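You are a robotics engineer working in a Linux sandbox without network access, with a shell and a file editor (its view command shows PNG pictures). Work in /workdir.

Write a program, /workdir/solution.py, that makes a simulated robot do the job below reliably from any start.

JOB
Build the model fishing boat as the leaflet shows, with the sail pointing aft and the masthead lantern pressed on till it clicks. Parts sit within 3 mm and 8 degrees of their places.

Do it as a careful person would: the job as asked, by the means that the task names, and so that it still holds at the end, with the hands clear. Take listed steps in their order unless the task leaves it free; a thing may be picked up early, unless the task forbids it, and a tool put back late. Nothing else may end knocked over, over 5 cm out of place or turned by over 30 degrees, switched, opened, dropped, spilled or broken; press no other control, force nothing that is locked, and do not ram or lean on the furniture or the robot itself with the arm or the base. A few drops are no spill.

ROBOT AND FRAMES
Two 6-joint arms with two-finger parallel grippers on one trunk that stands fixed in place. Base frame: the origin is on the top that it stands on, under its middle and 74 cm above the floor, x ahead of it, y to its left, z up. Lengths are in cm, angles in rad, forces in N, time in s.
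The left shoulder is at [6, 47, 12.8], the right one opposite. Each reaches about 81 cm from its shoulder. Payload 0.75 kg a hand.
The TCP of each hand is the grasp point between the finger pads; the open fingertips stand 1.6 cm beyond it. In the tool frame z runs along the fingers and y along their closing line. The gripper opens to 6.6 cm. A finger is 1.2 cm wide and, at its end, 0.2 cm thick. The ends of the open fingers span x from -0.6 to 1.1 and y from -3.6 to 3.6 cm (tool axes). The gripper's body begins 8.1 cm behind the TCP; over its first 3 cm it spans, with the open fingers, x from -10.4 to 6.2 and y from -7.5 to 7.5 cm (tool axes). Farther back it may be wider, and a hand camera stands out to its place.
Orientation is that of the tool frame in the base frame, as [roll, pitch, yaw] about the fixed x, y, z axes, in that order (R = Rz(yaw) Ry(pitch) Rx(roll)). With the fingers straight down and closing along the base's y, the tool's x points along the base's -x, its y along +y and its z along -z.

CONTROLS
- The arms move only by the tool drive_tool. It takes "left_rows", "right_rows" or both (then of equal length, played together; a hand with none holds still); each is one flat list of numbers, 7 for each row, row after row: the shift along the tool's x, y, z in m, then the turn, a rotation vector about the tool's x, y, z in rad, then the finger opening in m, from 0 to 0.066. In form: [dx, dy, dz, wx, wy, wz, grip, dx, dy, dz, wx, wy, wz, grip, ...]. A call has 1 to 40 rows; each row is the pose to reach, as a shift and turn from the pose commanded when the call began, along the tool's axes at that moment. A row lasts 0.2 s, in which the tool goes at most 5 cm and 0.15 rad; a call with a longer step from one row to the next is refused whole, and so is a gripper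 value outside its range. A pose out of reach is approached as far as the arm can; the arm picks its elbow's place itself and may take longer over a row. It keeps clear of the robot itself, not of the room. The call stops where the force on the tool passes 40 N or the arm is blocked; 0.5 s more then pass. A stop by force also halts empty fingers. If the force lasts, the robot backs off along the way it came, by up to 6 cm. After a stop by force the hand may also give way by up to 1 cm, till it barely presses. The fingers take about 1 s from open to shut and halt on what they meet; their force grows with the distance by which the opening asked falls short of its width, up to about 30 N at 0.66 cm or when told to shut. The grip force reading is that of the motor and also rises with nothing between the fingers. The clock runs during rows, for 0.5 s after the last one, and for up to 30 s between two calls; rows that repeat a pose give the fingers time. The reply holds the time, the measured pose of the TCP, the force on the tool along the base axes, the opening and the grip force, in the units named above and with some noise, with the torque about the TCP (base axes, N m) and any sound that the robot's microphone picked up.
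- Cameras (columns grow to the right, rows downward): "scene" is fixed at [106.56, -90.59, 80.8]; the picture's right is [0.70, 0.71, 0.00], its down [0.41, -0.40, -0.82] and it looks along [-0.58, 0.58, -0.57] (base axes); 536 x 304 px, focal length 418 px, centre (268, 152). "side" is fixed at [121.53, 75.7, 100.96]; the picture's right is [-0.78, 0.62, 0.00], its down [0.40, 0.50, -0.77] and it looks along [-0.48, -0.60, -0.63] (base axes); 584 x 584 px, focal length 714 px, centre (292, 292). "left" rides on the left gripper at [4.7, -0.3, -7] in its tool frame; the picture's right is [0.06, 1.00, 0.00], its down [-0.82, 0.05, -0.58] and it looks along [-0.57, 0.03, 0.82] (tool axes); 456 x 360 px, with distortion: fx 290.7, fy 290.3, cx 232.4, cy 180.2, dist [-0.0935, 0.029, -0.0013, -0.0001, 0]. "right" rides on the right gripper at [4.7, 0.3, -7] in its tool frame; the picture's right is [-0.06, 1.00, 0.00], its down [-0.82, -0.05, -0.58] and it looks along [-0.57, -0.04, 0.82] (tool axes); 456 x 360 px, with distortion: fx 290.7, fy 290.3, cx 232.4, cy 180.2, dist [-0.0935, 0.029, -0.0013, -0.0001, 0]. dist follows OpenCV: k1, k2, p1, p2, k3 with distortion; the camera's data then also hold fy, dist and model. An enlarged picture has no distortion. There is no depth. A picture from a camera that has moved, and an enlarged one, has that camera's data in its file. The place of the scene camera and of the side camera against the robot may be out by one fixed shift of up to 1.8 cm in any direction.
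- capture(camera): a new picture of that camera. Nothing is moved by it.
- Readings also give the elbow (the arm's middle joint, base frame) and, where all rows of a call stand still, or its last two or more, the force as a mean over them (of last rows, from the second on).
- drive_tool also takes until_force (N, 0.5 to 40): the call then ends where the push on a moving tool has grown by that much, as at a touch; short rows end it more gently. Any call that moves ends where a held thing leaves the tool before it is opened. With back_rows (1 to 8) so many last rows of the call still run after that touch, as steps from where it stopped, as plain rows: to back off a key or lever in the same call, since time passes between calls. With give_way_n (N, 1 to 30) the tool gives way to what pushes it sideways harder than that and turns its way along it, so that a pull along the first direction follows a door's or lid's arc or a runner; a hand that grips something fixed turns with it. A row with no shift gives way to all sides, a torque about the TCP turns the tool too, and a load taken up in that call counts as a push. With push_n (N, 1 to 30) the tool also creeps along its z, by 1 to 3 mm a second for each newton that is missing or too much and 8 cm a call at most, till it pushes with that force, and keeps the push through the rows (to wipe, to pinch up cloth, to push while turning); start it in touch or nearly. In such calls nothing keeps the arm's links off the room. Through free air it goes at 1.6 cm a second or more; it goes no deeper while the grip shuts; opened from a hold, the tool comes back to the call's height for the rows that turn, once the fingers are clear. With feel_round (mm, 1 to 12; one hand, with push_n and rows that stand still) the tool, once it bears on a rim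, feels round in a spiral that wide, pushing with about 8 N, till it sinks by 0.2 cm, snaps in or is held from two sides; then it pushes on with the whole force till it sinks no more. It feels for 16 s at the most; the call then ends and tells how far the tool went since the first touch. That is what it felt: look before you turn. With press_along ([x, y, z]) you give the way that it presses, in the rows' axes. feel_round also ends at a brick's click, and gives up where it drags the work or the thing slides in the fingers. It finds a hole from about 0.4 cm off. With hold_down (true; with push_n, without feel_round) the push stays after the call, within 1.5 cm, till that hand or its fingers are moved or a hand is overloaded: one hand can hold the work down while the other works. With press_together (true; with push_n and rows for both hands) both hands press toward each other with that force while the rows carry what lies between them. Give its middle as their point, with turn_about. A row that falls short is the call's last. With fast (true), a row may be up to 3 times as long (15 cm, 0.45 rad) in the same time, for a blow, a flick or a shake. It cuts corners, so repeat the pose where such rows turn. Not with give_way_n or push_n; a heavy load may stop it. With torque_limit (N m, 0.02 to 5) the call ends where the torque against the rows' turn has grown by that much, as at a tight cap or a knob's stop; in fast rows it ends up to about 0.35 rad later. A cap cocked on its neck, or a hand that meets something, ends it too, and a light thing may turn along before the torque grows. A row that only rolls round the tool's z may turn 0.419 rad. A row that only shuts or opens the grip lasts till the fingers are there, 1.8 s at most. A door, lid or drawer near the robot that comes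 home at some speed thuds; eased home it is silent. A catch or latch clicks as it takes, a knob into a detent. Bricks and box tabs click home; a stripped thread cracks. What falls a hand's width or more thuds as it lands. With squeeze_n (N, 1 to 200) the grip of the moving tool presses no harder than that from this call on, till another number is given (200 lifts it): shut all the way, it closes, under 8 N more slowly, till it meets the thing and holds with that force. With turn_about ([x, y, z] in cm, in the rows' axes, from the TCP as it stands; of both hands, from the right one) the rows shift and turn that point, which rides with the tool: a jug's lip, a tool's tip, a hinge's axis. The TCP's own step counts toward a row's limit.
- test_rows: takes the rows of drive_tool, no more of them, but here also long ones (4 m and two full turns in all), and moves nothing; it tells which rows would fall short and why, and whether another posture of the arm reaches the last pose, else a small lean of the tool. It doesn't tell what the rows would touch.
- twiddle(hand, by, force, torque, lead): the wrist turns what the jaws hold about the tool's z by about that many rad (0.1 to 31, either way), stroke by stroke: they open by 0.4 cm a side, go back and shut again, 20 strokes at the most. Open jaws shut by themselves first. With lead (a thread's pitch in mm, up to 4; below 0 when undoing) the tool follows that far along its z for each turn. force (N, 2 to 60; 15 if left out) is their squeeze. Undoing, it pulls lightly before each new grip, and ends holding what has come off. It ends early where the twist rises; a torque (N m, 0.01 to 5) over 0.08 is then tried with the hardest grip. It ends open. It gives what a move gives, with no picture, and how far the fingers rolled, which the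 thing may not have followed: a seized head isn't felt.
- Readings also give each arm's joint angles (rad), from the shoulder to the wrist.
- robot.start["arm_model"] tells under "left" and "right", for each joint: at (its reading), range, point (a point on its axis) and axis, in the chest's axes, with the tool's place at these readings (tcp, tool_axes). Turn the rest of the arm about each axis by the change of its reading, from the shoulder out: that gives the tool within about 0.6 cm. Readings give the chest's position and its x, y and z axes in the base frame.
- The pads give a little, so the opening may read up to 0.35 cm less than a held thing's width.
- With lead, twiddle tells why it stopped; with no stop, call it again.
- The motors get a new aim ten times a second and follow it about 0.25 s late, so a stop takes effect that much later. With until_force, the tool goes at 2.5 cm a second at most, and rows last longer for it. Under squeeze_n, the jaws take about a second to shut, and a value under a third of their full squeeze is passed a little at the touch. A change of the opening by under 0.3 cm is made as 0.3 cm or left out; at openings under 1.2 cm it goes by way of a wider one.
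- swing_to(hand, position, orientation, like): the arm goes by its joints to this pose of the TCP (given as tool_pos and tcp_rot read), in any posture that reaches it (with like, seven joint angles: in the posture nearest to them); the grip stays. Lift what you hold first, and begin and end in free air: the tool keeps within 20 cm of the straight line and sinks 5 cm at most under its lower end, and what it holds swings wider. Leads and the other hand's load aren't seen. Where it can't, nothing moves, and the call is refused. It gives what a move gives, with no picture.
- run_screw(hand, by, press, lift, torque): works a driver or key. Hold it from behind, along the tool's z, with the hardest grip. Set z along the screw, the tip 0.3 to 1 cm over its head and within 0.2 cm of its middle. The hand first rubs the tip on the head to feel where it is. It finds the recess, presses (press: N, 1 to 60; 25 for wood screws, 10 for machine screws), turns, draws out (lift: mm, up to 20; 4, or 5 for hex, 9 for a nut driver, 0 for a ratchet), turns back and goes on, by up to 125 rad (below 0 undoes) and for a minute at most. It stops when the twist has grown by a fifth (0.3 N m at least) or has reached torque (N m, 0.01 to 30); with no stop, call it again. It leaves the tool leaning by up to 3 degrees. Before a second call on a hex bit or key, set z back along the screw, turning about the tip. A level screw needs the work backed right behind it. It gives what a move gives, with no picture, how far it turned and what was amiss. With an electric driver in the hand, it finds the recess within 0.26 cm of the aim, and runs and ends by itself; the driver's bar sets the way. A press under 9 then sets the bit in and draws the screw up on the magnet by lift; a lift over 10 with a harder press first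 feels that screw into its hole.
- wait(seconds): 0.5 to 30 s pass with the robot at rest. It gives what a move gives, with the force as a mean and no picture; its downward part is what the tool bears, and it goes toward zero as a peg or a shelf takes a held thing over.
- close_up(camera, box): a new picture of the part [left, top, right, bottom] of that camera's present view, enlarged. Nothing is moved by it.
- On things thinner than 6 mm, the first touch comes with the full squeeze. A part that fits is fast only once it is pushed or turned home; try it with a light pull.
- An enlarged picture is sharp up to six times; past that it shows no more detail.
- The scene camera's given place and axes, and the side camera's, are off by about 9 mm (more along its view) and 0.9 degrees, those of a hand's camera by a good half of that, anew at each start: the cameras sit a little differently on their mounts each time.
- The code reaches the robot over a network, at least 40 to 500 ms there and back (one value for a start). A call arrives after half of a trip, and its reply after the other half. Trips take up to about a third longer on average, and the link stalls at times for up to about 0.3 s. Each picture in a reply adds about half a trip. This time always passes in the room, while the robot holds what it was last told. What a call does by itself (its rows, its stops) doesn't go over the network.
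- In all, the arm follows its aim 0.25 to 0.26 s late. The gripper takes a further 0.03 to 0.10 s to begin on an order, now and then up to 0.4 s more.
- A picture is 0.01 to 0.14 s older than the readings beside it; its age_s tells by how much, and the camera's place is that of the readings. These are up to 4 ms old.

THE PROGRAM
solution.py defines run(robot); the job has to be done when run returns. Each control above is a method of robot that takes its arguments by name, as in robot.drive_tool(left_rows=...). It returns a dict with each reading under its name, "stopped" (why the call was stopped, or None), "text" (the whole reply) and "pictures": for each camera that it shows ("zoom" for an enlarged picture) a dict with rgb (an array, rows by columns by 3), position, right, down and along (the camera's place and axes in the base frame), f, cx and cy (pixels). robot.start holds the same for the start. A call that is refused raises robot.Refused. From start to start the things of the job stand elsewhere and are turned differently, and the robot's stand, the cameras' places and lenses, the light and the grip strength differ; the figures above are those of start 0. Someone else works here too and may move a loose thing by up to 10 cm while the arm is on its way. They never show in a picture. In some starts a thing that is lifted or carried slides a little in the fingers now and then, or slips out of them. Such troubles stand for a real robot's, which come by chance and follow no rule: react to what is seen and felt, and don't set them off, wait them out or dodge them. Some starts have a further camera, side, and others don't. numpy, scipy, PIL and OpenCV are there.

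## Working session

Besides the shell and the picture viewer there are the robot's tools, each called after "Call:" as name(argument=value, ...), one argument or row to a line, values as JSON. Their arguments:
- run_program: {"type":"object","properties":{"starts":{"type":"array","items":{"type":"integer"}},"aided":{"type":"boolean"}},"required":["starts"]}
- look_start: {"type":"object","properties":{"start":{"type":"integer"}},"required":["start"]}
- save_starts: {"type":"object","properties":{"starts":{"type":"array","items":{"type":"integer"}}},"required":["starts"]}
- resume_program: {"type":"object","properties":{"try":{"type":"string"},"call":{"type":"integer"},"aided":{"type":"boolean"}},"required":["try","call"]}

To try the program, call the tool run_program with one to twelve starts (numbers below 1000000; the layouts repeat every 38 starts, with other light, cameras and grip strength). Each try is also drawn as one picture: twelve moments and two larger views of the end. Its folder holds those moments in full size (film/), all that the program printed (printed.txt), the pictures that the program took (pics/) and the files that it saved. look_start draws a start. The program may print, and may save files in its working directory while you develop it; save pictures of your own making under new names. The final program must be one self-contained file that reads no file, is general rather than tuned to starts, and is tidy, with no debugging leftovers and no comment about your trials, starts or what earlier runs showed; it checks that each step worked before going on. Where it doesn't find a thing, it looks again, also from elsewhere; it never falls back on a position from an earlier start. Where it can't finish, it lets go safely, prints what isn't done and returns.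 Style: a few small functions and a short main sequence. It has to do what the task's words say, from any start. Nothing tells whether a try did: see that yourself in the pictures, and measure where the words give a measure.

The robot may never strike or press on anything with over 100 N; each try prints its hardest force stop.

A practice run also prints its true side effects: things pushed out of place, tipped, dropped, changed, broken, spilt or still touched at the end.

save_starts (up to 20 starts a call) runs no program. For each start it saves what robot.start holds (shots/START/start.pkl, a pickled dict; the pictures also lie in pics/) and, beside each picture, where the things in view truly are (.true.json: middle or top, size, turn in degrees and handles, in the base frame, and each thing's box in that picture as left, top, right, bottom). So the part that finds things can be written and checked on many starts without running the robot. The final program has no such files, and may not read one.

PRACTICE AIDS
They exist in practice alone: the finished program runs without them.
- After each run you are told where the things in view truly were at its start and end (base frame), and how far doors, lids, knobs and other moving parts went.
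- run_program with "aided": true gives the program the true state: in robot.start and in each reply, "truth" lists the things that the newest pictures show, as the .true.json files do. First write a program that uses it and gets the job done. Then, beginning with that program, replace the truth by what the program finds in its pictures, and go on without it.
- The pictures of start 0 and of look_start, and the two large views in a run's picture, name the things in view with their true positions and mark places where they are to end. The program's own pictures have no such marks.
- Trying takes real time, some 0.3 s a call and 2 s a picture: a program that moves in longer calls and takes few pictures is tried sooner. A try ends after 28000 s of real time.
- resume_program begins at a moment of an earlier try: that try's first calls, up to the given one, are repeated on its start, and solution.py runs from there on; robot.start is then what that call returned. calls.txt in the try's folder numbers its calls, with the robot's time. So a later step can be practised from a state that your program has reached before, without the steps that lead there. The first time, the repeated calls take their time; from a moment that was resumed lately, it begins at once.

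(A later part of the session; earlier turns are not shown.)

```bash
cd /workdir && cat src/f_bench.py src/g_plan.py
```

```text
# ---------------------------------------------------------------- what is on the table

HULL_MOVES = 5
CONVINCING = 0.22


def level(shift, turn):
    """Slack of a body that slides on a level top."""
    return [shift, shift, 0, 0, 0, turn]


def loose(shift, turn):
    return [shift] * 3 + [turn] * 3


class Bench:
    """The robot, its cameras and all that is known about the things in front of it."""

    def __init__(self, robot):
        self.robot = robot
        self.arms = [Arm(robot, side) for side in ("right", "left")]
        self.cameras = [Body(name, local=camera_pose(picture)) for name, picture in robot.start["pictures"].items()
                        if name in ("scene", "side")]
        self.table = Body("table", Shape(block(80, 140, -3, 0, TABLE, 30, outlined=False)), at())
        self.hull, self.leaflet = Body("hull", hull_shape()), Body("leaflet", leaflet_shape())
        self.trays = [Body("tray", tray_shape()) for _ in self.arms]
        self.holders = {"foremast": Body("round holder", Shape(rod(1.505, 0, 1.42, WOOD, bevel=0.08))),
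                        "sail": Body("square holder", Shape(block(2.66, 2.66, 0, 1.75, WOOD)))}
        self.parts = {part.name: part for part in kit()}
        self.hull_moves_left = HULL_MOVES

    def things(self, *but):
        """Everything on the table whose place is known."""
        everything = [self.hull, self.leaflet, *self.trays, *self.holders.values(), *self.parts.values()]
        return [body for body in everything if body.local is not None and body not in but]

    def bodies(self, *but):
        return self.things(*but) + [body for body in (self.table, *(arm.hand for arm in self.arms)) if body not in but]

    def carrier(self, part):
        return self.parts.get(part.carrier, self.hull)

    def seat(self, part):
        return self.carrier(part).pose @ part.seat

    def offset(self, part):
        """The pose of a part as seen from its seat."""
        return inv(self.seat(part)) @ part.pose

    def seated(self, part):
        if part.local is None or self.carrier(part).local is None:
            return False
        gap, period = self.offset(part), part.period or 1
        return norm(gap[:3, 3]) < 0.28 and tilt_of(gap) < 7 and abs((yaw_of(gap) + period / 2) % period - period / 2) < 7

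    def done(self, part):
        return part.parent is self.carrier(part) and self.seated(part) and not part.needs_click

    def nearest_arms(self, place):
        return sorted(self.arms, key=lambda arm: norm(place - arm.shoulder[:3, 3]))

    def view(self, camera, point=None, radius=None):
        """A new picture, enlarged about a point if one is given; None if the camera cannot see that point."""
        if point is None:
            return View(self.robot.capture(camera=camera.name)["pictures"][camera.name], camera)
        whole = View(self.robot.start["pictures"][camera.name], camera)
        half = max(radius * whole.scale(point), whole.size[1] / 12)
        box = np.clip(whole.project(point) + [[-half], [half]], 0, whole.size)
        if (box[1] - box[0]).min() < 0.7 * half:
            return None
        return View(self.robot.close_up(camera=camera.name, box=box.ravel().tolist())["pictures"]["zoom"], camera)

    def close_ups(self, point, radius):
        return [view for view in (self.view(camera, point, radius) for camera in self.cameras) if view]

    def locate(self, body, views, guesses, reach, step):
        """The likeliest pose of a body within a level shift of one of the guesses, with its score."""
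        others = [other for other in self.things(body) if other not in self.trays and body not in other.chain()]
        return scan(views, body, others, guesses, reach, step)[0] if views else (0.0, None)


def find_furnishings(bench):
    """Finds hull, trays and leaflet, and makes the fixed cameras agree about them."""
    views = [bench.view(camera) for camera in bench.cameras]
    given = [camera.local for camera in bench.cameras]
    hulls = [bench.locate(bench.hull, [view], [at(48, 0, 0, yaw) for yaw in range(0, 360, 8)], 26, 0.8) for view in views]
    score, bench.hull.local = best_of(hulls)
    if score < 0.35:
        raise Trouble("the hull is not to be seen")
    for view in views:
        search(view, [bench.hull], bench.bodies(), {view.camera: loose(1.5, 0.01)}, 9 * view.scale(bench.hull.place))

    def agree(spread):
        slack = {camera: loose(1.5, 0.012) for camera in bench.cameras} | {body: level(3, 0.1) for body in bench.things()}
        return Fit(views, bench.things(), bench.bodies(), slack, spread, given + [body.local for body in bench.things()])

    agree(0.8)
    for body, x, y, yaws in ((bench.trays[0], 50, -32, range(0, 180, 6)), (bench.trays[1], 50, 32, range(0, 180, 6)),
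                             (bench.leaflet, 20, 0, range(50, 135, 4))):
        score, body.local = bench.locate(body, views, [at(x, y, 0, yaw) for yaw in yaws], 22, 1.0)
        note(body.name, round(score, 2))
        if score < 0.25:
            raise Trouble(f"a {body.name} is not to be seen")
    agree(1.0)
    tiles = {body: bench.close_ups(body.place + (0, 0, 3), 16) for body in (*bench.trays, bench.hull)}
    views = sum(tiles.values(), [])
    note("agree", agree(0.3).support())
    return tiles


def find_hull(bench):
    """Finds the hull again, near where it was."""
    hull, before = bench.hull, at(*bench.hull.place[:2], 0, yaw_of(bench.hull.pose))
    views = bench.close_ups(hull.middle, 26)
    hull.local = bench.locate(hull, views, [before @ at(yaw=yaw) for yaw in range(-36, 37, 4)], 14, 0.5)[1]
    support = Fit(views, [hull], bench.bodies(), {hull: level(1, 0.05)}, 0.7).support()
    note("hull found", support, hull.place[:2], yaw_of(hull.pose))
    if support < 0.55:
        hull.local = before
        raise Trouble("the hull is not to be seen")
    if norm(hull.place - before[:3, 3]) > 3:
        bench.hull_moves_left = HULL_MOVES


def rests(part):
    """The ways a part can rest on a level top: upright, lying with its top towards x, upside down."""
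    lying = [pose(turn=(0, np.pi / 2, 0)) @ at(yaw=yaw) for yaw in range(0, part.period or 1, 90)]
    poses = []
    for turn in (at(), *lying, pose(turn=(0, np.pi, 0))):
        corners = apply(turn, part.shape.corners)
        low, size = corners.min(0), np.ptp(corners, axis=0)
        if not poses or size[2] < 2.9 * size.min():
            poses.append(pose(-low - size * (0.5, 0.5, 0)) @ turn)
    return poses


def match(bench, body, views, guess):
    """Fits a body to the views from a guess. Returns the share of its outline that is seen, and its pose."""
    body.local = guess
    return Fit(views, [body], bench.bodies(body) + [body], {body: [0.5, 0.5, 0.05, 0.03, 0.03, 0.2]}, 0.3).support(), body.local


def seek(bench, body, period, views, place, rest):
    """How convincing the best match of a body resting near a place is, and its pose."""
    if not views:
        return 0.0, None
    period = period if abs(rest[2, 2]) > 0.9 else 360
    guesses = [at(*place, yaw) @ rest for yaw in range(0, period or 1, 10)]
    score, guess = bench.locate(body, views, guesses, 14, 0.3 if period else 0.18)
    support, found = match(bench, body, views, guess)
    note("   seek", body.name, place, tilt_of(rest), score, support, score * support ** 2, found[:3, 3])
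    return score * support ** 2, found


def best_of(entries):
    return max(entries, key=lambda entry: entry[0])


def find_parts(bench, tiles):
    """Finds the parts on the trays, large ones first, so that small ones are not taken for pieces of them."""
    for part in sorted(bench.parts.values(), key=lambda part: -part.shape.radius):
        holder = bench.holders.get(part.name)
        body = Body(part.name, Shape(part.shape.recipe + holder.shape.recipe)) if holder else part
        merit, found = best_of(seek(bench, body, part.period, tiles[tray], tray.place + (0, 0, TRAY_Z), at()) for tray in bench.trays)
        part.local = at(*found[:2, 3], TRAY_Z, yaw_of(found)) if merit > 0.8 * CONVINCING else None
        if holder:
            holder.local = part.local
    slack = {camera: loose(0.5, 0.005) for camera in bench.cameras} | {body: resting(bench, body, 0.1) for body in bench.things()}
    Fit(sum(tiles.values(), []), bench.things(), bench.bodies(), slack, 0.15)


def resting(bench, body, shift):
    """Slack of a thing that stands on something. Masts may lean."""
    lean = 0.02 if body.name in bench.holders else 0.002
    return [shift, shift, 0.005, lean, lean, shift / 5] if body.name in bench.parts else level(shift, shift / 10)


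# ---------------------------------------------------------------- choosing grasps and ways

HOPELESS = 14
PITCHES = (20, 12, 28, 4, 35, 41, 47, 55, 65, 78, 90, 105, 120, 135, -10, -30, -45, -60, -90, -135)


@functools.cache
def hand_points(opening):
    """Points all over the gripper and its camera."""
    points = [(5.2 + x, y, z - 7.8) for x, y, z in itertools.product((-1.2, 0, 1.2), repeat=3)]
    for corners in hand_shape(opening).solids:
        gap = 1.0 if corners[:, 2].max() > 0 else 1.8
        counts = [int(norm(corners[k] - corners[0]) / gap) + 2 for k in (1, 3, 4)]
        for level in np.linspace(corners[:4], corners[4:], counts[2]):
            points += [p for a, b in np.linspace(level[[0, 1]], level[[3, 2]], counts[1]) for p in np.linspace(a, b, counts[0])]
    return np.array(points)


def room(clouds, obstacles, enough):
    """For each cloud of points, how far it stays from the obstacles, counted up to enough."""
    gaps = np.full(len(clouds), float(enough))
    low, high = clouds.min((0, 1)), clouds.max((0, 1))
    for body in obstacles:
        middle, within = body.middle, body.shape.radius + enough
        if norm(middle - middle.clip(low, high)) < within:
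            cloud, point = np.nonzero(norm(clouds - middle, axis=2) < within)
            np.minimum.at(gaps, cloud, body.shape.distance(apply(inv(body.pose), clouds[cloud, point]), enough))
    return gaps


def clearance(arm, joints, opening, obstacles, load=None, enough=2.5):
    """For each joint position, how far the arm and its load stay from the obstacles, counted up to enough."""
    points = hand_points(round(opening, 1))
    if load:
        points = np.vstack([points, apply(arm.held, load.shape.samples)])
    return np.minimum(room(carried(arm.hand_at(joints), points), obstacles, enough),
                      room(arm.limbs(joints), obstacles, enough + LIMB_RADIUS) - LIMB_RADIUS)


def strain(joints):
    """How awkward these joint positions are; infinite outside the joints' range."""
    inside = ((joints > JOINT_RANGE[0]) & (joints < JOINT_RANGE[1])).all(-1)
    cost = 9 * (0.85 - joints[..., 2]).clip(0) ** 2 + 0.5 * joints[..., 3] ** 2 + 0.1 * joints[..., 5] ** 2
    return np.where(inside, cost, np.inf)


def slant(pitch):
    """How awkward it is to work with the fingers at this pitch."""
    return ((pitch - 15) / 25) ** 2


def easiest(arm, hands, rise, opening, obstacles, limit=HOPELESS):
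    """Of these hand poses, the one that the arm comes down on best from rise cm above: its cost, and it or None."""
    hands = np.array(hands)
    joints = arm.joints_for(np.array([at(z=z) for z in np.linspace(0, rise, 2 + int(rise / 2))]) @ hands[:, None])
    costs, best = strain(joints).max(1) + slant(np.degrees(np.arccos(-hands[:, 2, 2].clip(-1, 1)))) / 2, (limit, None)
    for k in np.argsort(costs):
        if costs[k] >= best[0]:
            break
        gap = clearance(arm, joints[k], opening, obstacles, enough=1.5).min()
        if gap > 0.15 and costs[k] + 2 * (1.5 - gap) ** 2 < best[0]:
            best = costs[k] + 2 * (1.5 - gap) ** 2, hands[k]
    return best


def travel(bench, arm, hand, margin=2.0, lift=0):
    """Takes the hand up by lift or more, and on to this pose by the lowest way that keeps clear of everything."""
    start, goal = arm.joints, arm.joints_for(hand)
    obstacles = bench.bodies(arm.hand, arm.load)
    opening = arm.opening if arm.load else max(arm.opening, arm.grip)
    ends = clearance(arm, np.array([start, goal]), opening, obstacles, arm.load, margin)
    ways = []
    for rises in sorted(np.maximum(list(itertools.product((0, 3, 7, 12, 18, 25), repeat=2)), (lift, 0)), key=sum):
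        up, down = (arm.joints_for(np.array([at(z=z) @ end for z in (rise / 3, 2 * rise / 3, rise)])).clip(*JOINT_RANGE)
                    for rise, end in zip(rises, (arm.hand.pose, hand)))
        way = [*up, *down[::-1], goal]
        joints = arm.glide(way, 4.0)
        places = arm.hand_at(joints)[:, :3, 3]
        needed = np.minimum(ends[0] + 0.25 * norm(places - arm.hand.place, axis=1), ends[1] + 0.25 * norm(places - hand[:3, 3], axis=1))
        ways.append(((needed.clip(None, margin) - clearance(arm, joints, opening, obstacles, arm.load, margin)).max(), way))
        if ways[-1][0] < 0.3:
            break
    shortfall, way = min(ways, key=lambda entry: entry[0])
    if shortfall > 0.7 * margin:
        raise Trouble(f"there is no clear way for the {arm.side} arm")
    arm.remainder = np.eye(4) if norm(hand[:3, 3] - arm.hand.place) > 8 else arm.remainder
    arm.follow(arm.glide(way, 3.5))


def make_way(bench, arm=None):
    """Sends all arms home but this one."""
    for other in bench.arms:
        if other is not arm and norm(other.hand.place - other.home[:3, 3]) > 8:
            travel(bench, other, other.home)


def jaw_width(width):
    return min(width + 2.2, OPEN)


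def plan(bench, arm, part, goal, rise):
    """The best grasp for this arm to take a part to a goal: the hand's pose, the same on the part, the width; or None."""
    obstacles, best, cost = bench.bodies(*(other.hand for other in bench.arms), part), None, HOPELESS
    sides = [(yaw, width) for k, width in enumerate(part.widths) for yaw in range(90 * k, part.period or 1, 180)]
    if part.name == "sail":
        sides = [(yaw, part.widths[0]) for yaw in range(0, 360, 15)]
    for pitch, height, (yaw, width) in itertools.product(PITCHES, part.heights, sides):
        grasp = pointing((0, 0, height), yaw, pitch) @ at(z=0.3 * np.sin(np.radians(pitch)) ** 4)
        tight = 1.5 * (width > OPEN - 1)
        putting, put = easiest(arm, [goal @ turn @ grasp for turn in part.alike], rise, jaw_width(width), obstacles, cost - tight)
        if put is not None:
            taking, take = easiest(arm, [part.pose @ turn @ grasp for turn in part.alike], 4, jaw_width(width), obstacles, cost - tight - putting)
            if take is not None:
                best, cost = (take, inv(goal) @ put, width), tight + putting + taking
    note("  plan", arm.side, cost)
    return best


def free_spots(bench, part):
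    """Places on the table and the trays with room for a part all round."""
    grid = np.stack(np.meshgrid(np.arange(20.0, 66), np.arange(-62.0, 63), 0.0), -1)[:, :, 0]
    above = np.array([40, 0, 500.0])
    depths = cast(bench.things(part) + [bench.table], above, grid.reshape(-1, 3))[:, 0].reshape(grid.shape[:2])
    grid[..., 2] = above[2] + depths * unit(grid - above)[..., 2]
    reach = int(part.shape.radius + 2.5)
    flat = cv2.morphologyEx(grid[..., 2].copy(), cv2.MORPH_GRADIENT, np.ones((2 * reach + 1,) * 2), borderValue=9) < 0.2
    return grid[flat & (grid[..., 2] < 1)]


def stopovers(bench, arm, part):
    """Poses in which an arm can set a part down to grip it anew, the most useful first."""
    spots = free_spots(bench, part)
    ranges = norm((spots - arm.shoulder[:3, 3])[:, :2], axis=1)
    steady = [rest for rest in rests(part)[part.name in bench.holders:] if tilt_of(rest) < 100]
    for swing, rest, out in sorted(itertools.product((0, 180, 90, 270), steady, (36, 46)), key=lambda way: tilt_of(way[1]) > 45):
        for spot in spots[np.argsort(abs(ranges - out) + 0.05 * abs(spots[:, 1] - 0.7 * arm.shoulder[1, 3]))[:1]]:
            yield at(*spot, arm.heading(spot) + swing) @ rest


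def awkwardness(bench, part, hulls):
    """For each hull pose, a quick estimate of how hard the part's arm finds it to reach the part's seat."""
    arm, pitches = bench.nearest_arms(part.place)[0], np.arange(10, 55, 7)
    seat = part.seat if part.carrier == "hull" else bench.carrier(part).seat @ part.seat
    places = carried(hulls @ seat, np.array([(0, 0, part.heights[0])]))[:, 0]
    facing = spin("z", np.arctan2(*(places - arm.shoulder[:3, 3]).T[1::-1]))
    facing[:, :3, 3] = places
    joints = np.vstack([arm.joints_for(facing @ pointing((0, 0, 0), 0, pitch)) for pitch in pitches])
    costs = strain(joints) + (LIMB_RADIUS + 2 - room(arm.limbs(joints), [bench.leaflet], LIMB_RADIUS + 2)) ** 2
    return (costs.reshape(len(pitches), -1).T + slant(pitches)).min(1)


def on_table(places):
    return np.array([at(x, y, 0, yaw) for x, y, yaw in places])


def crowding(bench, hulls):
    """For each hull pose, a cost for coming near other things."""
    stand, _, sides = bench.hull.shape.solids[:3]
    rim = np.vstack([*np.linspace(stand[:4], np.roll(stand[:4], 1, 0), 6, endpoint=False), sides])
    return (2.5 - room(carried(hulls, rim), [body for body in bench.things() if bench.hull not in body.chain()], 2.5)) ** 2


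def berth(bench):
    """Where the hull should stand (x, y, yaw) for each arm to reach the seats of its parts; None if it stands well."""
    waiting = [part for part in bench.parts.values() if part.local is not None and not part.parent]
    bow = np.sign(sum(part.seat[0, 3] * part.place[1] for part in bench.things() if part.name in ("funnel", "capstan", "foremast")))
    places = np.array(list(itertools.product(np.arange(38, 52, 1.5), np.arange(-6, 7, 1.5), bow * np.arange(70, 95, 8))))
    hulls = np.vstack([on_table(places), [bench.hull.pose]])
    costs = sum(awkwardness(bench, part, hulls) ** 2 for part in waiting)
    costs += np.r_[4 * crowding(bench, hulls[:-1]) + 0.7, 0 if 63 < bow * yaw_of(bench.hull.pose) < 105 else np.inf]
    note("berth", places[costs[:-1].argmin()], costs[:-1].min(), costs[-1])
    return [*places, None][costs.argmin()]


def hull_grasp(bench, route):
    """How far along the route one grasp on the hatch frame gets, with that arm, grasp and width gripped."""
    best = np.inf, 0, None, None, None
    others = [body for body in bench.things() if bench.hull not in body.chain()]
    for arm, heading, pitch in itertools.product(bench.arms, (90, 270, 0, 180), (12, 20, 28, 35, 42, 48, 55)):
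        grasp, width = pointing((2.4, 0, DECK_Z + 0.15 + pitch / 150), heading, pitch), 3.45 if heading % 180 else 4.45
        joints = arm.joints_for(at(z=2) @ route @ grasp)
        reached = np.argmax(np.r_[strain(joints), np.inf] > 3)
        if reached > max(1, best[1] - 3):
            reached = np.argmax(np.r_[clearance(arm, joints[:reached], OPEN, others), 0] < 0.7)
            cost = 2 * strain(joints[:reached + (not reached)]).max() + slant(pitch) + width - reached
            hand = apply(bench.hull.pose @ grasp, hand_points(jaw_width(width)))
            if reached > 1 and cost < best[0] and room(hand[None], bench.things(*others), 1) > 0.05:
                best = cost, reached, arm, grasp, width
    return best[1:]


def hull_move(bench, goal):
    """The next move of the hull towards the goal: its route, and the arm, grasp and width for it; or None."""
    start = np.array([*bench.hull.place[:2], goal[2] + (yaw_of(bench.hull.pose) - goal[2] + 180) % 360 - 180])
    ways = [np.vstack([np.linspace(start, via, 8, endpoint=False), np.linspace(via, goal, 9)])
            for x, y, k in itertools.product((-3, 0, 3, 6), (-6, -3, 0, 3, 6), (-0.45, 0, 0.45))
            for via in [(start + goal) / 2 + (x, y, k * (goal - start)[2])]]
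    for way in sorted(ways, key=lambda way: crowding(bench, on_table(way)).sum() + norm(np.diff(way, axis=0) * (0.2, 0.2, 0.02), axis=1).sum()):
        route = on_table(way)
        if crowding(bench, route[2:]).max() < 3:
            reached, *grip = hull_grasp(bench, route)
            if reached == len(route) or reached > 4 and reached + hull_grasp(bench, route[reached - 2:])[0] > 15:
                return route[:reached], *grip
    return None
```

```bash
cd /workdir && cat src/h_look.py src/i_work.py
```

```text
# ---------------------------------------------------------------- looking with the hand cameras

def look_over(bench, arm, place, swing=0, pitch=20):
    """Takes a hand camera to where it looks down on a place. False if the arm cannot get there."""
    heading, back = arm.heading(place) + swing, (22 - place[2]) * np.tan(np.radians(pitch + 20))
    stations = [pointing(apply(at(*place[:2], 0, heading), (-back - more, 0, 22)), heading, pitch) for more in (0, 3, 6, 9, 12, 15, -5, -10, -15)]
    joints = arm.joints_for(np.array(stations))
    usable = (strain(joints) < 2) & (clearance(arm, joints, OPEN, bench.bodies(arm.hand), enough=5) > 4)
    if usable.any():
        make_way(bench, arm)
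        arm.grip = OPEN
        travel(bench, arm, stations[usable.argmax()], margin=4)
    return usable.any()


def find_mount(arm, view):
    """Finds how a hand camera sits, from the fingers in its view. False if they are not made out."""
    given, fits = arm.camera.local, []
    for depth in np.linspace(-1.5, 1.5, 5):
        arm.camera.local = given @ at(z=depth)
        search(view, [arm.hand], [arm.hand], {arm.camera: loose(0.6, 0.002)}, 60)
        fits.append((Fit([view], [arm.hand], [arm.hand], {arm.camera: loose(0.6, 0.006)}, 0.4, [given]).support(), arm.camera.local))
    support, arm.camera.local = best_of(fits + [(0.72, given)])
    note("fingers", support, (arm.camera.local - given)[:3, 3])
    return arm.camera.local is not given


def calibrate(bench, arm):
    """Finds where the hand truly is in a few postures."""
    tray = bench.trays[bench.arms.index(arm)]
    for body, swing, pitch in ((tray, 0, 5), (tray, 50, 20), (tray, -50, 20), (bench.hull, 15, 25), (tray, 25, 30), (tray, -25, 10)):
        if len(arm.sightings) >= 4 or not look_over(bench, arm, body.middle, swing, pitch):
            continue
        view = bench.view(arm.camera)
        if arm.sightings or find_mount(arm, view):
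            expected, slack = arm.hand.pose, {arm.hand: loose(1.0, 0.06)}
            search(view, bench.things(), bench.bodies(), slack, 50, np.arange(-6, 7, 2))
            fit = Fit([view], bench.things(), bench.bodies(), slack, 0.6, [expected])
            note("cal", fit.support(), difference(arm.hand.pose, expected))
            if fit.support() > 0.6:
                arm.learn(fit.covariance[arm.hand])
            else:
                arm.hand.local = expected
    if len(arm.sightings) < 2:
        raise Trouble(f"the {arm.side} hand's camera does not make out the table")


def survey(bench):
    """Finds everything on the table and calibrates both arms."""
    for arm in bench.arms:
        arm.swing_home()
    for body in bench.things():
        body.local = None
    find_parts(bench, find_furnishings(bench))
    for arm in bench.arms:
        calibrate(bench, arm)


def look(bench, arm, thing, slack, spread=0.25, fixed=True):
    """Measures the hand, a thing and its neighbours in new pictures."""
    views = [bench.view(arm.camera)] + (bench.close_ups(thing.middle, thing.shape.radius + 2) if fixed else [])
    near = [body for body in bench.things(bench.leaflet) if norm(body.middle - thing.middle) < body.shape.radius + 10]
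    slacks = {body: resting(bench, body, 0.05 if body is bench.hull else 0.02) for body in near if body is not thing}
    slacks |= {view.camera: loose(0.02, 0) for view in views[1:]}
    slacks |= {arm.hand: loose(0.2, 0.005), arm.pinch if thing is arm.load else thing: slack}
    before = {body: body.local for body in slacks}
    fit = Fit(views, bench.things(bench.leaflet) + [arm.hand], bench.bodies(), slacks, spread)
    note("  look", thing.name, fit.support(thing), fit.support(bench.hull), fit.support(), "hand", *[x for b in list(slacks)[-2:] for x in (difference(b.local, before[b]) * UNITS, "thing")][:3])
    missing = bench.hull if fit.refutes(bench.hull) else thing if fit.support(thing) < 0.5 else None
    if missing:
        for body, body.local in before.items():
            pass
        raise Trouble(f"the {missing.name} is not seen where it should be")
    arm.learn(fit.covariance[arm.hand])


def sightings(bench, part, last):
    """Ever wider searches for a part that was last at this pose; each gives how convincing its find is, and the pose."""
    for guess in [bench.seat(part)] + [last] * (last is not None):
        support, found = match(bench, part, bench.close_ups(apply(guess, part.shape.middle), part.shape.radius + 2), guess)
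        yield CONVINCING * support / 0.68, found
    places = [tray.place + (0, 0, TRAY_Z) for tray in bench.trays] + [bench.hull.place + (0, 0, DECK_Z)]
    places += [np.array([x, y, 0.0]) for x in (32, 58) for y in range(-50, 51, 25)]
    places.sort(key=lambda place: last is not None and norm(place - last[:3, 3]))
    for some in (places[:4], places[4:]):
        areas = [(bench.close_ups(place + (0, 0, 1), 18), place) for place in some]
        yield best_of(seek(bench, part, part.period, *area, rest) for area in areas for rest in rests(part))
    for place in places:
        arm = bench.nearest_arms(place)[0]
        if look_over(bench, arm, place, pitch=10):
            views = [view for view in [bench.view(arm.camera, place, 18)] if view]
            yield best_of(seek(bench, part, part.period, views, place, rest) for rest in rests(part))


def find_part(bench, part):
    """Finds a part again, wherever and however it has come to rest."""
    last, part.parent = None if part.local is None else part.pose, None
    for merit, found in sightings(bench, part, last):
        note(" sighting", part.name, merit, found is not None and (found[:3, 3].round(1), round(tilt_of(found))))
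        part.local = found if merit > CONVINCING else None
        if part.local is not None:
            return part.ride_on(bench.carrier(part) if bench.seated(part) else None)
    raise Trouble(f"the {part.name} is not to be found")


# ---------------------------------------------------------------- handling

def take_hold(bench, arm, thing, grasp, width):
    """Brings the fingers to a grasp on a resting thing, by sight, and shuts them."""
    slack = resting(bench, thing, 0.2) if tilt_of(thing.pose) < 3 else loose(0.2, 0.05)
    above = apply(thing.pose, thing.shape.corners)[:, 2].max() - apply(thing.pose @ grasp, FINGERTIPS)[2]
    make_way(bench, arm)
    arm.grip = jaw_width(width)
    travel(bench, arm, at(z=max(3, above + 1.2)) @ thing.pose @ grasp)
    look(bench, arm, thing, slack, 0.4)
    arm.move(at(z=0.4) @ thing.pose @ grasp)
    look(bench, arm, thing, slack, fixed=False)
    arm.creep(thing.pose @ grasp, FINGERTIPS, 0.1)
    arm.set_grip(0)
    note(" grip", arm.opening, width, arm.reply[arm.side + "_grasp_force"])
    if not -0.65 < arm.opening - width < 0.2:
        raise Trouble(f"the fingers did not get the {thing.name}")
    arm.load, arm.pinch.local, arm.clicked = thing, pose(FINGERTIPS), False
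    thing.ride_on(arm.pinch)
    look(bench, arm, thing, loose(0.1, 0.03), fixed=False)


def let_go(arm, carrier=None):
    """Relaxes the arm and opens the fingers."""
    arm.follow([arm.joints] * 2, push=0)
    if arm.load:
        arm.load.ride_on(carrier)
    arm.load = None
    arm.set_grip(jaw_width(arm.opening))


def rise(arm, height):
    arm.move(at(z=height) @ arm.hand.pose, 1.2)


def berth_hull(bench):
    """Slides the hull by its hatch frame towards where both arms reach the seats of their parts."""
    make_way(bench)
    goal = berth(bench)
    move = goal is not None and hull_move(bench, goal)
    bench.hull_moves_left = bench.hull_moves_left - 1 if move else 0
    if move:
        route, arm, grasp, width = move
        note("hull", arm.side, width, 180 - tilt_of(grasp), route[-1][:2, 3], yaw_of(route[-1]))
        take_hold(bench, arm, bench.hull, grasp, width)
        arm.follow(arm.glide(arm.joints_for(route @ grasp), 1.1), push=-2)
        let_go(arm)
        travel(bench, arm, arm.home, lift=7)
        find_hull(bench)


def goals(bench, arm, part):
    """Where a part may go next, with the height to come down from: its seat, or else a stopover."""
    yield bench.seat(part), part.travel + 2
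    yield from ((stopover, 2) for stopover in stopovers(bench, arm, part))


def pick(bench, part):
    """Picks a part up with a grasp that also suits the place where it goes."""
    for arm in bench.nearest_arms(part.place):
        for take, grasp, width in filter(None, (plan(bench, arm, part, *goal) for goal in goals(bench, arm, part))):
            note("PICK", part.name, arm.side, 180 - tilt_of(grasp), 180 - tilt_of(take), width)
            part.local, part.parent = take @ inv(grasp), None
            on_boat = norm(bench.offset(part)[:2, 3]) < 1
            take_hold(bench, arm, part, grasp, width)
            return rise(arm, 3.5 + part.travel * on_boat)
    raise Trouble(f"the {part.name} is out of reach")


def reaches(bench, arm, goal, height):
    """Whether the arm can lower its load to a goal. Of the load's alike turns the easiest then counts as its own."""
    hands = [goal @ turn @ inv(arm.held) for turn in arm.load.alike]
    hand = easiest(arm, hands, height, jaw_width(arm.opening), bench.bodies(arm.hand, arm.load))[1]
    if hand is not None:
        arm.load.local = inv(hand @ arm.pinch.local) @ goal
    return hand is not None


def set_down(bench, arm):
    """Puts the load down in a free place."""
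    goal = next((goal for goal in stopovers(bench, arm, arm.load) if reaches(bench, arm, at(z=0.2) @ goal, 2)), None)
    if goal is None:
        raise Trouble(f"there is nowhere to put the {arm.load.name} down")
    note("SET DOWN", goal[:3, 3], tilt_of(goal))
    travel(bench, arm, at(z=2) @ goal @ inv(arm.held))
    arm.move(goal @ inv(arm.held), 0.5, push=1)
    let_go(arm)
    rise(arm, 4)


def over_seat(bench, arm, height):
    """The hand pose that holds the load this high over its seat."""
    return bench.seat(arm.load) @ at(z=height) @ inv(arm.held)


def watch(bench, arm, shift=0.05, turn=0.02):
    """Measures the load against its seat, and returns how high over it it is."""
    look(bench, arm, arm.load, loose(shift, turn), max(0.2, 2 * shift))
    note("  offset", difference(bench.offset(arm.load), np.eye(4)) * UNITS)
    return bench.offset(arm.load)[2, 3]


def dab(bench, arm, part):
    """Dabs the part down until it sinks onto its seat, correcting the aim by what each miss shows."""
    def gap(height):
        return difference(bench.seat(part) @ at(z=part.travel + height), part.pose)

    foot, up = arm.held[:3, 3], np.eye(6)[2]
    arm.shift(gap(0.35) * (0.8, 0.8, 1, 0.8, 0.8, 0.8), foot, 5)
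    note("  gap", gap(0) * UNITS)
    stroke = gap(-0.55) * (0.5, 0.5, 1, 0.5, 0.5, 0.5)
    for _ in range(5):
        note(" enter")
        arm.shift(stroke, foot, 8)
        if watch(bench, arm) < part.travel - 0.2:
            return True
        arm.shift(gap(0) * (0.65, 0.65, 0, 0, 0, 0.5) + 1.5 * up, foot, 4)
        stroke = gap(-0.85) * up
    return False


def place(bench, arm, part):
    """Puts the held part on its seat and lets go."""
    travel(bench, arm, over_seat(bench, arm, part.travel + 2))
    watch(bench, arm, 0.25, 0.06)
    arm.move(over_seat(bench, arm, part.travel + 1))
    watch(bench, arm)
    if not dab(bench, arm, part):
        return rise(arm, 2.5)
    for push in (2, 5, 8):
        note(" down", push)
        arm.move(over_seat(bench, arm, 0), 0.6, push)
        if watch(bench, arm, 0.1) < 0.18:
            break
    else:
        raise Trouble(f"the {part.name} does not go down")
    let_go(arm, bench.carrier(part))
    part.needs_click &= not arm.clicked
    rise(arm, 3)
    look(bench, arm, part, loose(0.1, 0.03))
    note("DONE", part.name, difference(bench.offset(part), np.eye(4))[:5] * UNITS[:5])


def press_home(bench, part):
    """Presses on top of a seated part with shut fingers, ever harder and keeping the mast upright, until it clicks."""
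    edge = FINGERTIPS + (0.3, 0, 0)
    touches = [pointing((0, 0, part.shape.top), yaw, pitch) @ pose(FINGERTIPS - edge) for yaw in range(0, 360, 12) for pitch in (10, 20, 30)]
    _, hand, arm = min(((*easiest(arm, part.pose @ touches, 3, 0, bench.things(part)), arm) for arm in bench.arms), key=lambda way: way[0])
    if hand is None:
        raise Trouble(f"the {part.name} is out of reach")
    touch = inv(part.pose) @ hand
    make_way(bench, arm)
    travel(bench, arm, at(z=2.5) @ hand)
    look(bench, arm, part, loose(0.05, 0.02))
    arm.set_grip(0)
    arm.move(at(z=0.8) @ part.pose @ touch)
    arm.creep(at(z=0.4) @ part.pose @ touch, edge, 0.1)
    arm.shift(difference(part.pose @ touch @ pose(edge), arm.hand.pose @ pose(edge)) * (0.5, 0.5, 1, 0, 0, 0), edge, 6)
    top, arm.clicked = apply(bench.seat(bench.carrier(part)) @ part.seat, (0, 0, part.shape.top)), False
    while not arm.clicked and arm.push < 36:
        gap = top - apply(arm.hand.pose, edge)
        note("press", arm.push, gap, arm.reply[arm.side + "_contact_force"])
        if norm(gap) > 0.9:
            break
        arm.shift(np.r_[0.6 * gap[:2], 0, 0, 0, 0], edge, 4, push=2)
    part.needs_click = not arm.clicked
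    arm.shift(np.zeros(6), edge, 8, push=-arm.push)
    rise(arm, 3)
    arm.set_grip(OPEN)
    look(bench, arm, part, loose(0.1, 0.03))
    note("DONE", "pressed", difference(bench.offset(part), np.eye(4))[:5] * UNITS[:5])


# ---------------------------------------------------------------- the job

def advance(bench, part):
    """Takes the next step towards having a part in its place."""
    arm = next((arm for arm in bench.arms if arm.load is part), None)
    if part.local is None:
        find_part(bench, part)
    elif arm and reaches(bench, arm, bench.seat(part), part.travel + 2):
        place(bench, arm, part)
    elif arm:
        set_down(bench, arm)
    elif bench.seated(part) and part.needs_click:
        press_home(bench, part)
    elif bench.hull_moves_left:
        berth_hull(bench)
    else:
        pick(bench, part)


def refit_load(bench, arm):
    """Finds how the load sits after it may have slid or turned in the fingers. False if it is not made out."""
    views = [bench.view(arm.camera)] + bench.close_ups(arm.load.middle, arm.load.shape.radius + 3)
    before, fits = arm.pinch.local, []
    for (x, z), turn in itertools.product(((0, 0), (0, 0.8), (0, -0.8), (0.6, 0.3), (-0.6, 0.3)), (0, 0.15, -0.15, 0.4, -0.4)):
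        arm.pinch.local = before @ pose((x, 0, z), (0, turn, 0))
        fits.append((Fit(views, [arm.load], bench.bodies(), {arm.pinch: [0.4, 0.1, 0.4, 0.05, 0.2, 0.05]}, 0.4).support(), arm.pinch.local))
    support, arm.pinch.local = best_of(fits + [(0.58, before)])
    note("refit", support, difference(arm.pinch.local, before) * UNITS)
    return arm.pinch.local is not before


def withdraw(bench, arm):
    """Takes an arm up and home from wherever it is. It keeps a part that it holds."""
    if arm.load in (None, bench.hull) or arm.opening < 0.5:
        let_go(arm)
    if norm(arm.hand.place - arm.home[:3, 3]) > 8:
        travel(bench, arm, arm.home, lift=np.clip(22 - arm.hand.place[2], 4, 14))
    arm.swing_home()


def recover(bench, part):
    """After trouble, draws the arms back and finds out anew where the hull and the part are."""
    for arm in bench.arms:
        withdraw(bench, arm)
    find_hull(bench)
    arm = next((arm for arm in bench.arms if arm.load), None)
    if arm and not refit_load(bench, arm):
        set_down(bench, arm)
        make_way(bench)
    if not (arm and arm.load):
        find_part(bench, part)


def persist(bench, step, remedy, finished):
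    """Takes steps until finished, with a remedy after each one that runs into trouble."""
    troubles, troubled = [], False
    for _ in range(40):
        try:
            if not troubled and finished():
                return
            (remedy if troubled else step)()
            troubled = False
        except (Trouble, bench.robot.Refused, np.linalg.LinAlgError) as trouble:
            note("TROUBLE", trouble)
            print("Trouble:", trouble)
            troubles, troubled = troubles + [str(trouble)], True
            if troubles.count(str(trouble)) > 4:
                break
    raise Trouble(troubles[-1] if troubles else "no try succeeds")


def mount(bench, part):
    checkpoint(bench, part.name)
    persist(bench, lambda: advance(bench, part), lambda: recover(bench, part), lambda: bench.done(part))


def inspect(bench):
    """Measures the whole boat with the arms away. A part that does not show in its place counts as lost."""
    make_way(bench)
    parts = list(bench.parts.values())
    slack = {bench.hull: level(0.3, 0.02)} | {part: loose(0.05, 0.02) for part in parts}
    views = [view for x in (-8, 7) for view in bench.close_ups(apply(bench.hull.pose, (x, 0, 12)), 11)]
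    fit = Fit(views, list(slack), bench.bodies(), slack, 0.25)
    note("inspect", np.array([fit.support(part) for part in parts]), np.array([norm(bench.offset(part)[:3, 3]) for part in parts]))
    for part in filter(fit.refutes, parts):
        part.ride_on(None)


def stand_clear(bench):
    """Puts down whatever is held and takes both arms home."""
    def step():
        for arm in bench.arms:
            if arm.load:
                withdraw(bench, arm)
            if arm.load:
                set_down(bench, arm)
            withdraw(bench, arm)

    persist(bench, step, step, lambda: all(not arm.load and norm(arm.hand.place - arm.home[:3, 3]) < 8 for arm in bench.arms))


def run(robot):
    bench = Bench(robot)
    try:
        restore(bench)
        persist(bench, lambda: survey(bench), lambda: None, lambda: all(len(arm.sightings) > 1 for arm in bench.arms))
        for _ in range(2):
            for part in bench.parts.values():
                mount(bench, part)
            inspect(bench)
    except Trouble as trouble:
        print("Giving up:", trouble)
    stand_clear(bench)
    left = [part.name for part in bench.parts.values() if not bench.done(part)]
    print("Not done: " + ", ".join(left) if left else "The boat is built.")
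```

```bash
cd /workdir && cat dev/hook.py dev/ld.py dev/sub.py dev/brief.sh dev/sum.py dev/t9.py dev/t13.py dev/t21.py
```

```text
# ---- development hook
import os, pickle, time, traceback
cv2.setNumThreads(1)
np.set_printoptions(precision=2, suppress=True, linewidth=200)
UNITS = np.array([1, 1, 1, 57.3, 57.3, 57.3])
_T0 = time.time(); _N = [0, 0]; _TRUTH = {}
_LOG = open("notes.txt", "w", buffering=1)
def note(*a):
    print(f"[{_N[0]} {time.time()-_T0:.0f} {time.process_time():.0f}]", *[round(float(x), 2) if isinstance(x, (float, np.floating)) else "[" + " ".join(f"{v:.2f}".replace("0.", ".", int(abs(v) < .995)) for v in x) + "]" if isinstance(x, (np.ndarray, tuple)) and np.ndim(x) == 1 else x for x in a], file=_LOG)
class _Rec:
    def __init__(s, robot):
        s._r = robot; s.start = robot.start if robot.start.get("time_s", 9) < 1 else _resume()["start"]; s.Refused = robot.Refused; s._f = open("stream.pkl", "wb"); pickle.dump(("start", {}, robot.start), s._f)
    def __getattr__(s, name):
        def call(**kw):
            if os.path.exists("/workdir/tmp/abort") or os.path.exists("abort"): raise KeyboardInterrupt
            r = getattr(s._r, name)(**kw); _N[0] += 1
            q = dict(r); q["pictures"] = {k: dict(p, rgb=cv2.imencode(".png", p["rgb"])[1]) for k, p in r.get("pictures", {}).items()}
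            pickle.dump((name, kw, q), s._f); s._f.flush()
            for t in r.get("truth") or []: _TRUTH[t["name"]] = t
            extra = [l for l in r["text"].splitlines() if l and not l.startswith(("time_s", "left_", "right_", "chest", "stops so far", "left joints allow", "right joints allow"))]
            if extra and not r.get("pictures"): note("TEXT", name, extra)
            return r
        return call
def _draw(view, outs, scale=1.5):
    im = cv2.resize(view.rgb[:, :, ::-1].astype(np.uint8), None, fx=scale, fy=scale, interpolation=cv2.INTER_CUBIC)
    for o in outs:
        if o.view is view:
            for p, s in zip(o.pixels()[0], o.support):
                cv2.circle(im, tuple(np.int32(((p + .5) * scale - .5) * 16)), 10, (0, 255, 0) if s > .4 else (255, 0, 255), -1, cv2.LINE_AA, 4)
    return cv2.resize(im, (int(im.shape[1] * 540 / im.shape[0]), 540), interpolation=cv2.INTER_AREA)
_fit_init = Fit.__init__
def _fit(self, views, *a, **k):
    _fit_init(self, views, *a, **k); _N[1] += 1
    if views: cv2.imwrite(f"fit_{_N[0]:04d}_{_N[1]:03d}.jpg", np.hstack([_draw(v, self.outlines) for v in views[:4]]), [1, 88])
Fit.__init__ = _fit
def _all(b): return [b.hull, b.leaflet, *b.trays, *b.holders.values(), *b.parts.values(), *b.cameras, *(x for a in b.arms for x in (a.hand, a.camera)), None]
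_KEYS = "errors sightings remainder rising trim push grip aim reply".split()
def _resume(): return pickle.load(open("/workdir/tmp/resume.pkl", "rb"))
def checkpoint(b, name):
    A = _all(b); note("CHECKPOINT", name)
    if os.path.exists("/workdir/tmp/stop") or name == globals().get("_UNTIL"): raise KeyboardInterrupt
    pickle.dump(dict(start=b.robot.start, n=_N[0], moves=b.hull_moves_left, bodies=[(x.local, A.index(x.parent)) for x in A[:-1]], arms=[{k: getattr(a, k) for k in _KEYS} for a in b.arms]), open(f"state_{_N[0]}.pkl", "wb"))
def restore(b):
    if b.robot._r.start.get("time_s", 9) < 1: return False
    S = _resume(); A = _all(b); _N[0] = S["n"]; b.hull_moves_left = S.get("moves", 0)
    for a, d in zip(b.arms, S["arms"]): a.__dict__.update(d); a.read(a.reply)
    for x, (local, k) in zip(A, S["bodies"]): x.local, x.parent = local, A[k]
    return True
_run = run
def run(robot):
    try: _run(_Rec(robot))
    except KeyboardInterrupt: pass
    except Exception: note(traceback.format_exc()); print(traceback.format_exc()[-200:])
    note("end")
import sys,pickle,json,time,os,glob
os.environ['OMP_NUM_THREADS']=os.environ['OPENBLAS_NUM_THREADS']='1'
sys.path.insert(0,'/workdir/dev')
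for f in sorted(glob.glob('/workdir/src/*.py')): exec(compile(open(f).read(),f,'exec'))
cv2.setNumThreads(1)
from sheet import sheet
np.set_printoptions(precision=3,suppress=True,linewidth=200)
NAMES={'model boat hull':'hull','boat leaflet':'leaflet','cabin block':'cabin','wheelhouse block':'wheelhouse','wheelhouse roof':'roof','boat funnel':'funnel','red side lantern':'red lantern','green side lantern':'green lantern','model lifebuoy':'lifebuoy','foremast':'foremast','mizzen sail':'sail','hatch cover':'hatch cover','model capstan':'capstan','lookout barrel':'barrel','masthead lantern':'masthead lantern','teal parts tray':'tray'}
def draw(view,outs,scale=2):
    im=cv2.resize(view.rgb[:,:,::-1].astype(np.uint8),None,fx=scale,fy=scale,interpolation=cv2.INTER_CUBIC)
    for o in outs:
        if o.view is view and len(o.points):
            for p,s in zip(o.pixels()[0],o.support):
                cv2.circle(im,tuple(np.int32(((p+.5)*scale-.5)*16)),12,(0,255,0) if s>.4 else (255,0,255),-1,cv2.LINE_AA,4)
    return im
def stream(path):
    f=open(path+'/stream.pkl','rb')
    while True:
        try: yield pickle.load(f)
        except Exception: return
def decoded(p): return p if p['rgb'].ndim==3 else dict(p,rgb=cv2.imdecode(p['rgb'],1))
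def sub(f,a,b,n=1):
    s=open(f).read(); assert a in s,(f,a); open(f,'w').write(s.replace(a,b,n))
def cut(f,a,b,new):
    s=open(f).read(); i=s.index(a); j=s.index(b,i) if b else len(s); open(f,'w').write(s[:i]+new+s[j:])
#!/bin/bash
# compact notes: brief.sh run [from-pattern]
grep -v "creep\|  look\|CHECKPOINT\| cal \|fingers\|  gap" /workdir/runs/$1/notes.txt | sed -n "/${2:-berth}/,\$p" | sed -E 's/^\[([0-9]+) [0-9]+ [0-9]+\] */\1 /' | awk '/ enter$| down [0-9]+$/{printf "%s %s ", $2,$3; next} {print}' | cut -c1-170
import sys,re
for run in sys.argv[1:]:
    out=[];n=c=d=0;p=''
    for l in open(f'/workdir/runs/{run}/notes.txt'):
        t=l.split('] ',1)[-1].strip()
        if t=='enter': n+=1
        if t.startswith('creep'): c+=1
        if t.startswith('down'): d+=1
        if t.startswith('press'): p=' P'+t.split()[1]
        if t.startswith('TROUBLE'): out.append('\n   '+l.split()[0]+'] '+t[:110]+'\n  ')
        if t.startswith('DONE'):
            out.append(f"{t[5:9]} e{n} c{c} d{d}{p} {t[t.index('['):]}"); n=c=d=0
    print(run,'; '.join(out), l[:20].strip())
from ld import *
LAY=pickle.load(open('tmp/lay.pkl','rb'))
class R: pass
def true_bench(s):
    r=R(); r.start=pickle.load(open(f'shots/{s}/start.pkl','rb')); b=Bench(r); T=LAY[s]
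    tp=lambda t,z:at(*t['centre'][:2],z,t['yaw'])
    b.hull.local=tp(T['hull'],0); b.leaflet.local=tp(T['boat leaflet'],0) if 'boat leaflet' in T else at(16,0,0,90)
    for t in T.values():
        if NAMES[t['name']] in b.parts: b.parts[NAMES[t['name']]].local=tp(t,.5)
    b.parts['sail'].local=b.parts['sail'].local@at(2.45)
    for n in b.holders: b.holders[n].local=b.parts[n].local
    b.trays[0].local=b.parts['roof'].local@at(4,.5,-.5); b.trays[1].local=b.parts['hatch cover'].local@at(4.5,0,-.5)
    for a in b.arms: a.hand.local=a.home; a.joints=a.joints_for(a.home)
    return b
if __name__=='__main__':
  for s in (0,1,2,4,5,6,9,10,11,14,15,17,19,20,22,23,28,31,32,33,34,35)[int(sys.argv[1])::2]:
    b=true_bench(s); out=''; t=time.time()
    for p in b.parts.values():
        a=b.arms[int(p.place[1]>0)]; c,take,put,w=plan(b,a,p)
        out+=f' {p.name[:3]} {c:.1f}'+(f'/{180-tilt_of(put):.0f}' if put is not None else '')
        p.parent=b.carrier(p); p.local=p.seat
    print(s,int(yaw_of(b.hull.pose)),out,round(time.time()-t),flush=True)
from t9 import *
import ld
ld.note=lambda *a:0
for s in range(38)[int(sys.argv[1])::2]:
    b=true_bench(s); t=time.time(); np.set_printoptions(precision=1)
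    out=''
    for k in range(5):
        g=berth(b)
        if g is None: break
        try: r,a,gr,w=hull_move(b,g)
        except Trouble as e: out+=' FAIL'; break
        out+=f' {a.side} p{180-tilt_of(gr):.0f} w{w} n{len(r)}'; b.hull.local=r[-1]
    t=time.time()-t; out+=f' {b.hull.place[:2]} {yaw_of(b.hull.pose):.0f}'
    for p in b.parts.values():
        a=b.nearest_arm(p); c,take,put,_=plan(b,a,p)
        out+=f' {c:.1f}'+(f'/{180-tilt_of(put):.0f}' if put is not None else '')
        p.parent=b.carrier(p); p.local=p.seat
    print(s,out,round(t,1),flush=True)
# replay the first pictures of runs: score/support of right and wrong finds
exec(open('/workdir/dev/ld.py').read())
def note(*a): pass
class Replay:
    Refused=ValueError
    def __init__(s,d): s.S=list(itertools.islice(stream(d),14)); s.start=s.S[0][2]; s.S=[x for x in s.S if x[0] in('capture','close_up')]
    def capture(s,**k): r=s.S.pop(0)[2]; return dict(r,pictures={k:decoded(p) for k,p in r['pictures'].items()})
    close_up=capture
if __name__=='__main__':
  R={}
  for d in sys.argv[1:]:
    b=Bench(Replay('/workdir/runs/'+d)); tiles=find_furnishings(b); find_parts(b,tiles); print(d,len(b.cameras))
    for p in b.parts.values():
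        true=p.local; row=[]
        for body,z in ((b.trays[0],.5),(b.trays[1],.5),(b.hull,6.2),(b.hull,0)):
            s,p.local=b.locate(p,tiles[body],[at(*body.place[:2],z,y) for y in turns(p.period)],14,.3 if p.period else .2)
            f=Fit(tiles[body],[p],b.bodies(),{p:[.5,.5,.1,.05,.05,.2]},.3)
            row.append((norm(p.place-true[:3,3])>1,s,f.support()))
        p.local=true; R.setdefault(p.name,[]).extend(row)
  for k,v in R.items():
    v=np.array(v); g,w=v[v[:,0]==0,1:],v[v[:,0]==1,1:]
    print(f'{k:17s}',len(g),'right min',g.min(0).round(2),'wrong max',w.max(0).round(2),'prod',g.prod(1).min().round(2),w.prod(1).max().round(2))
```

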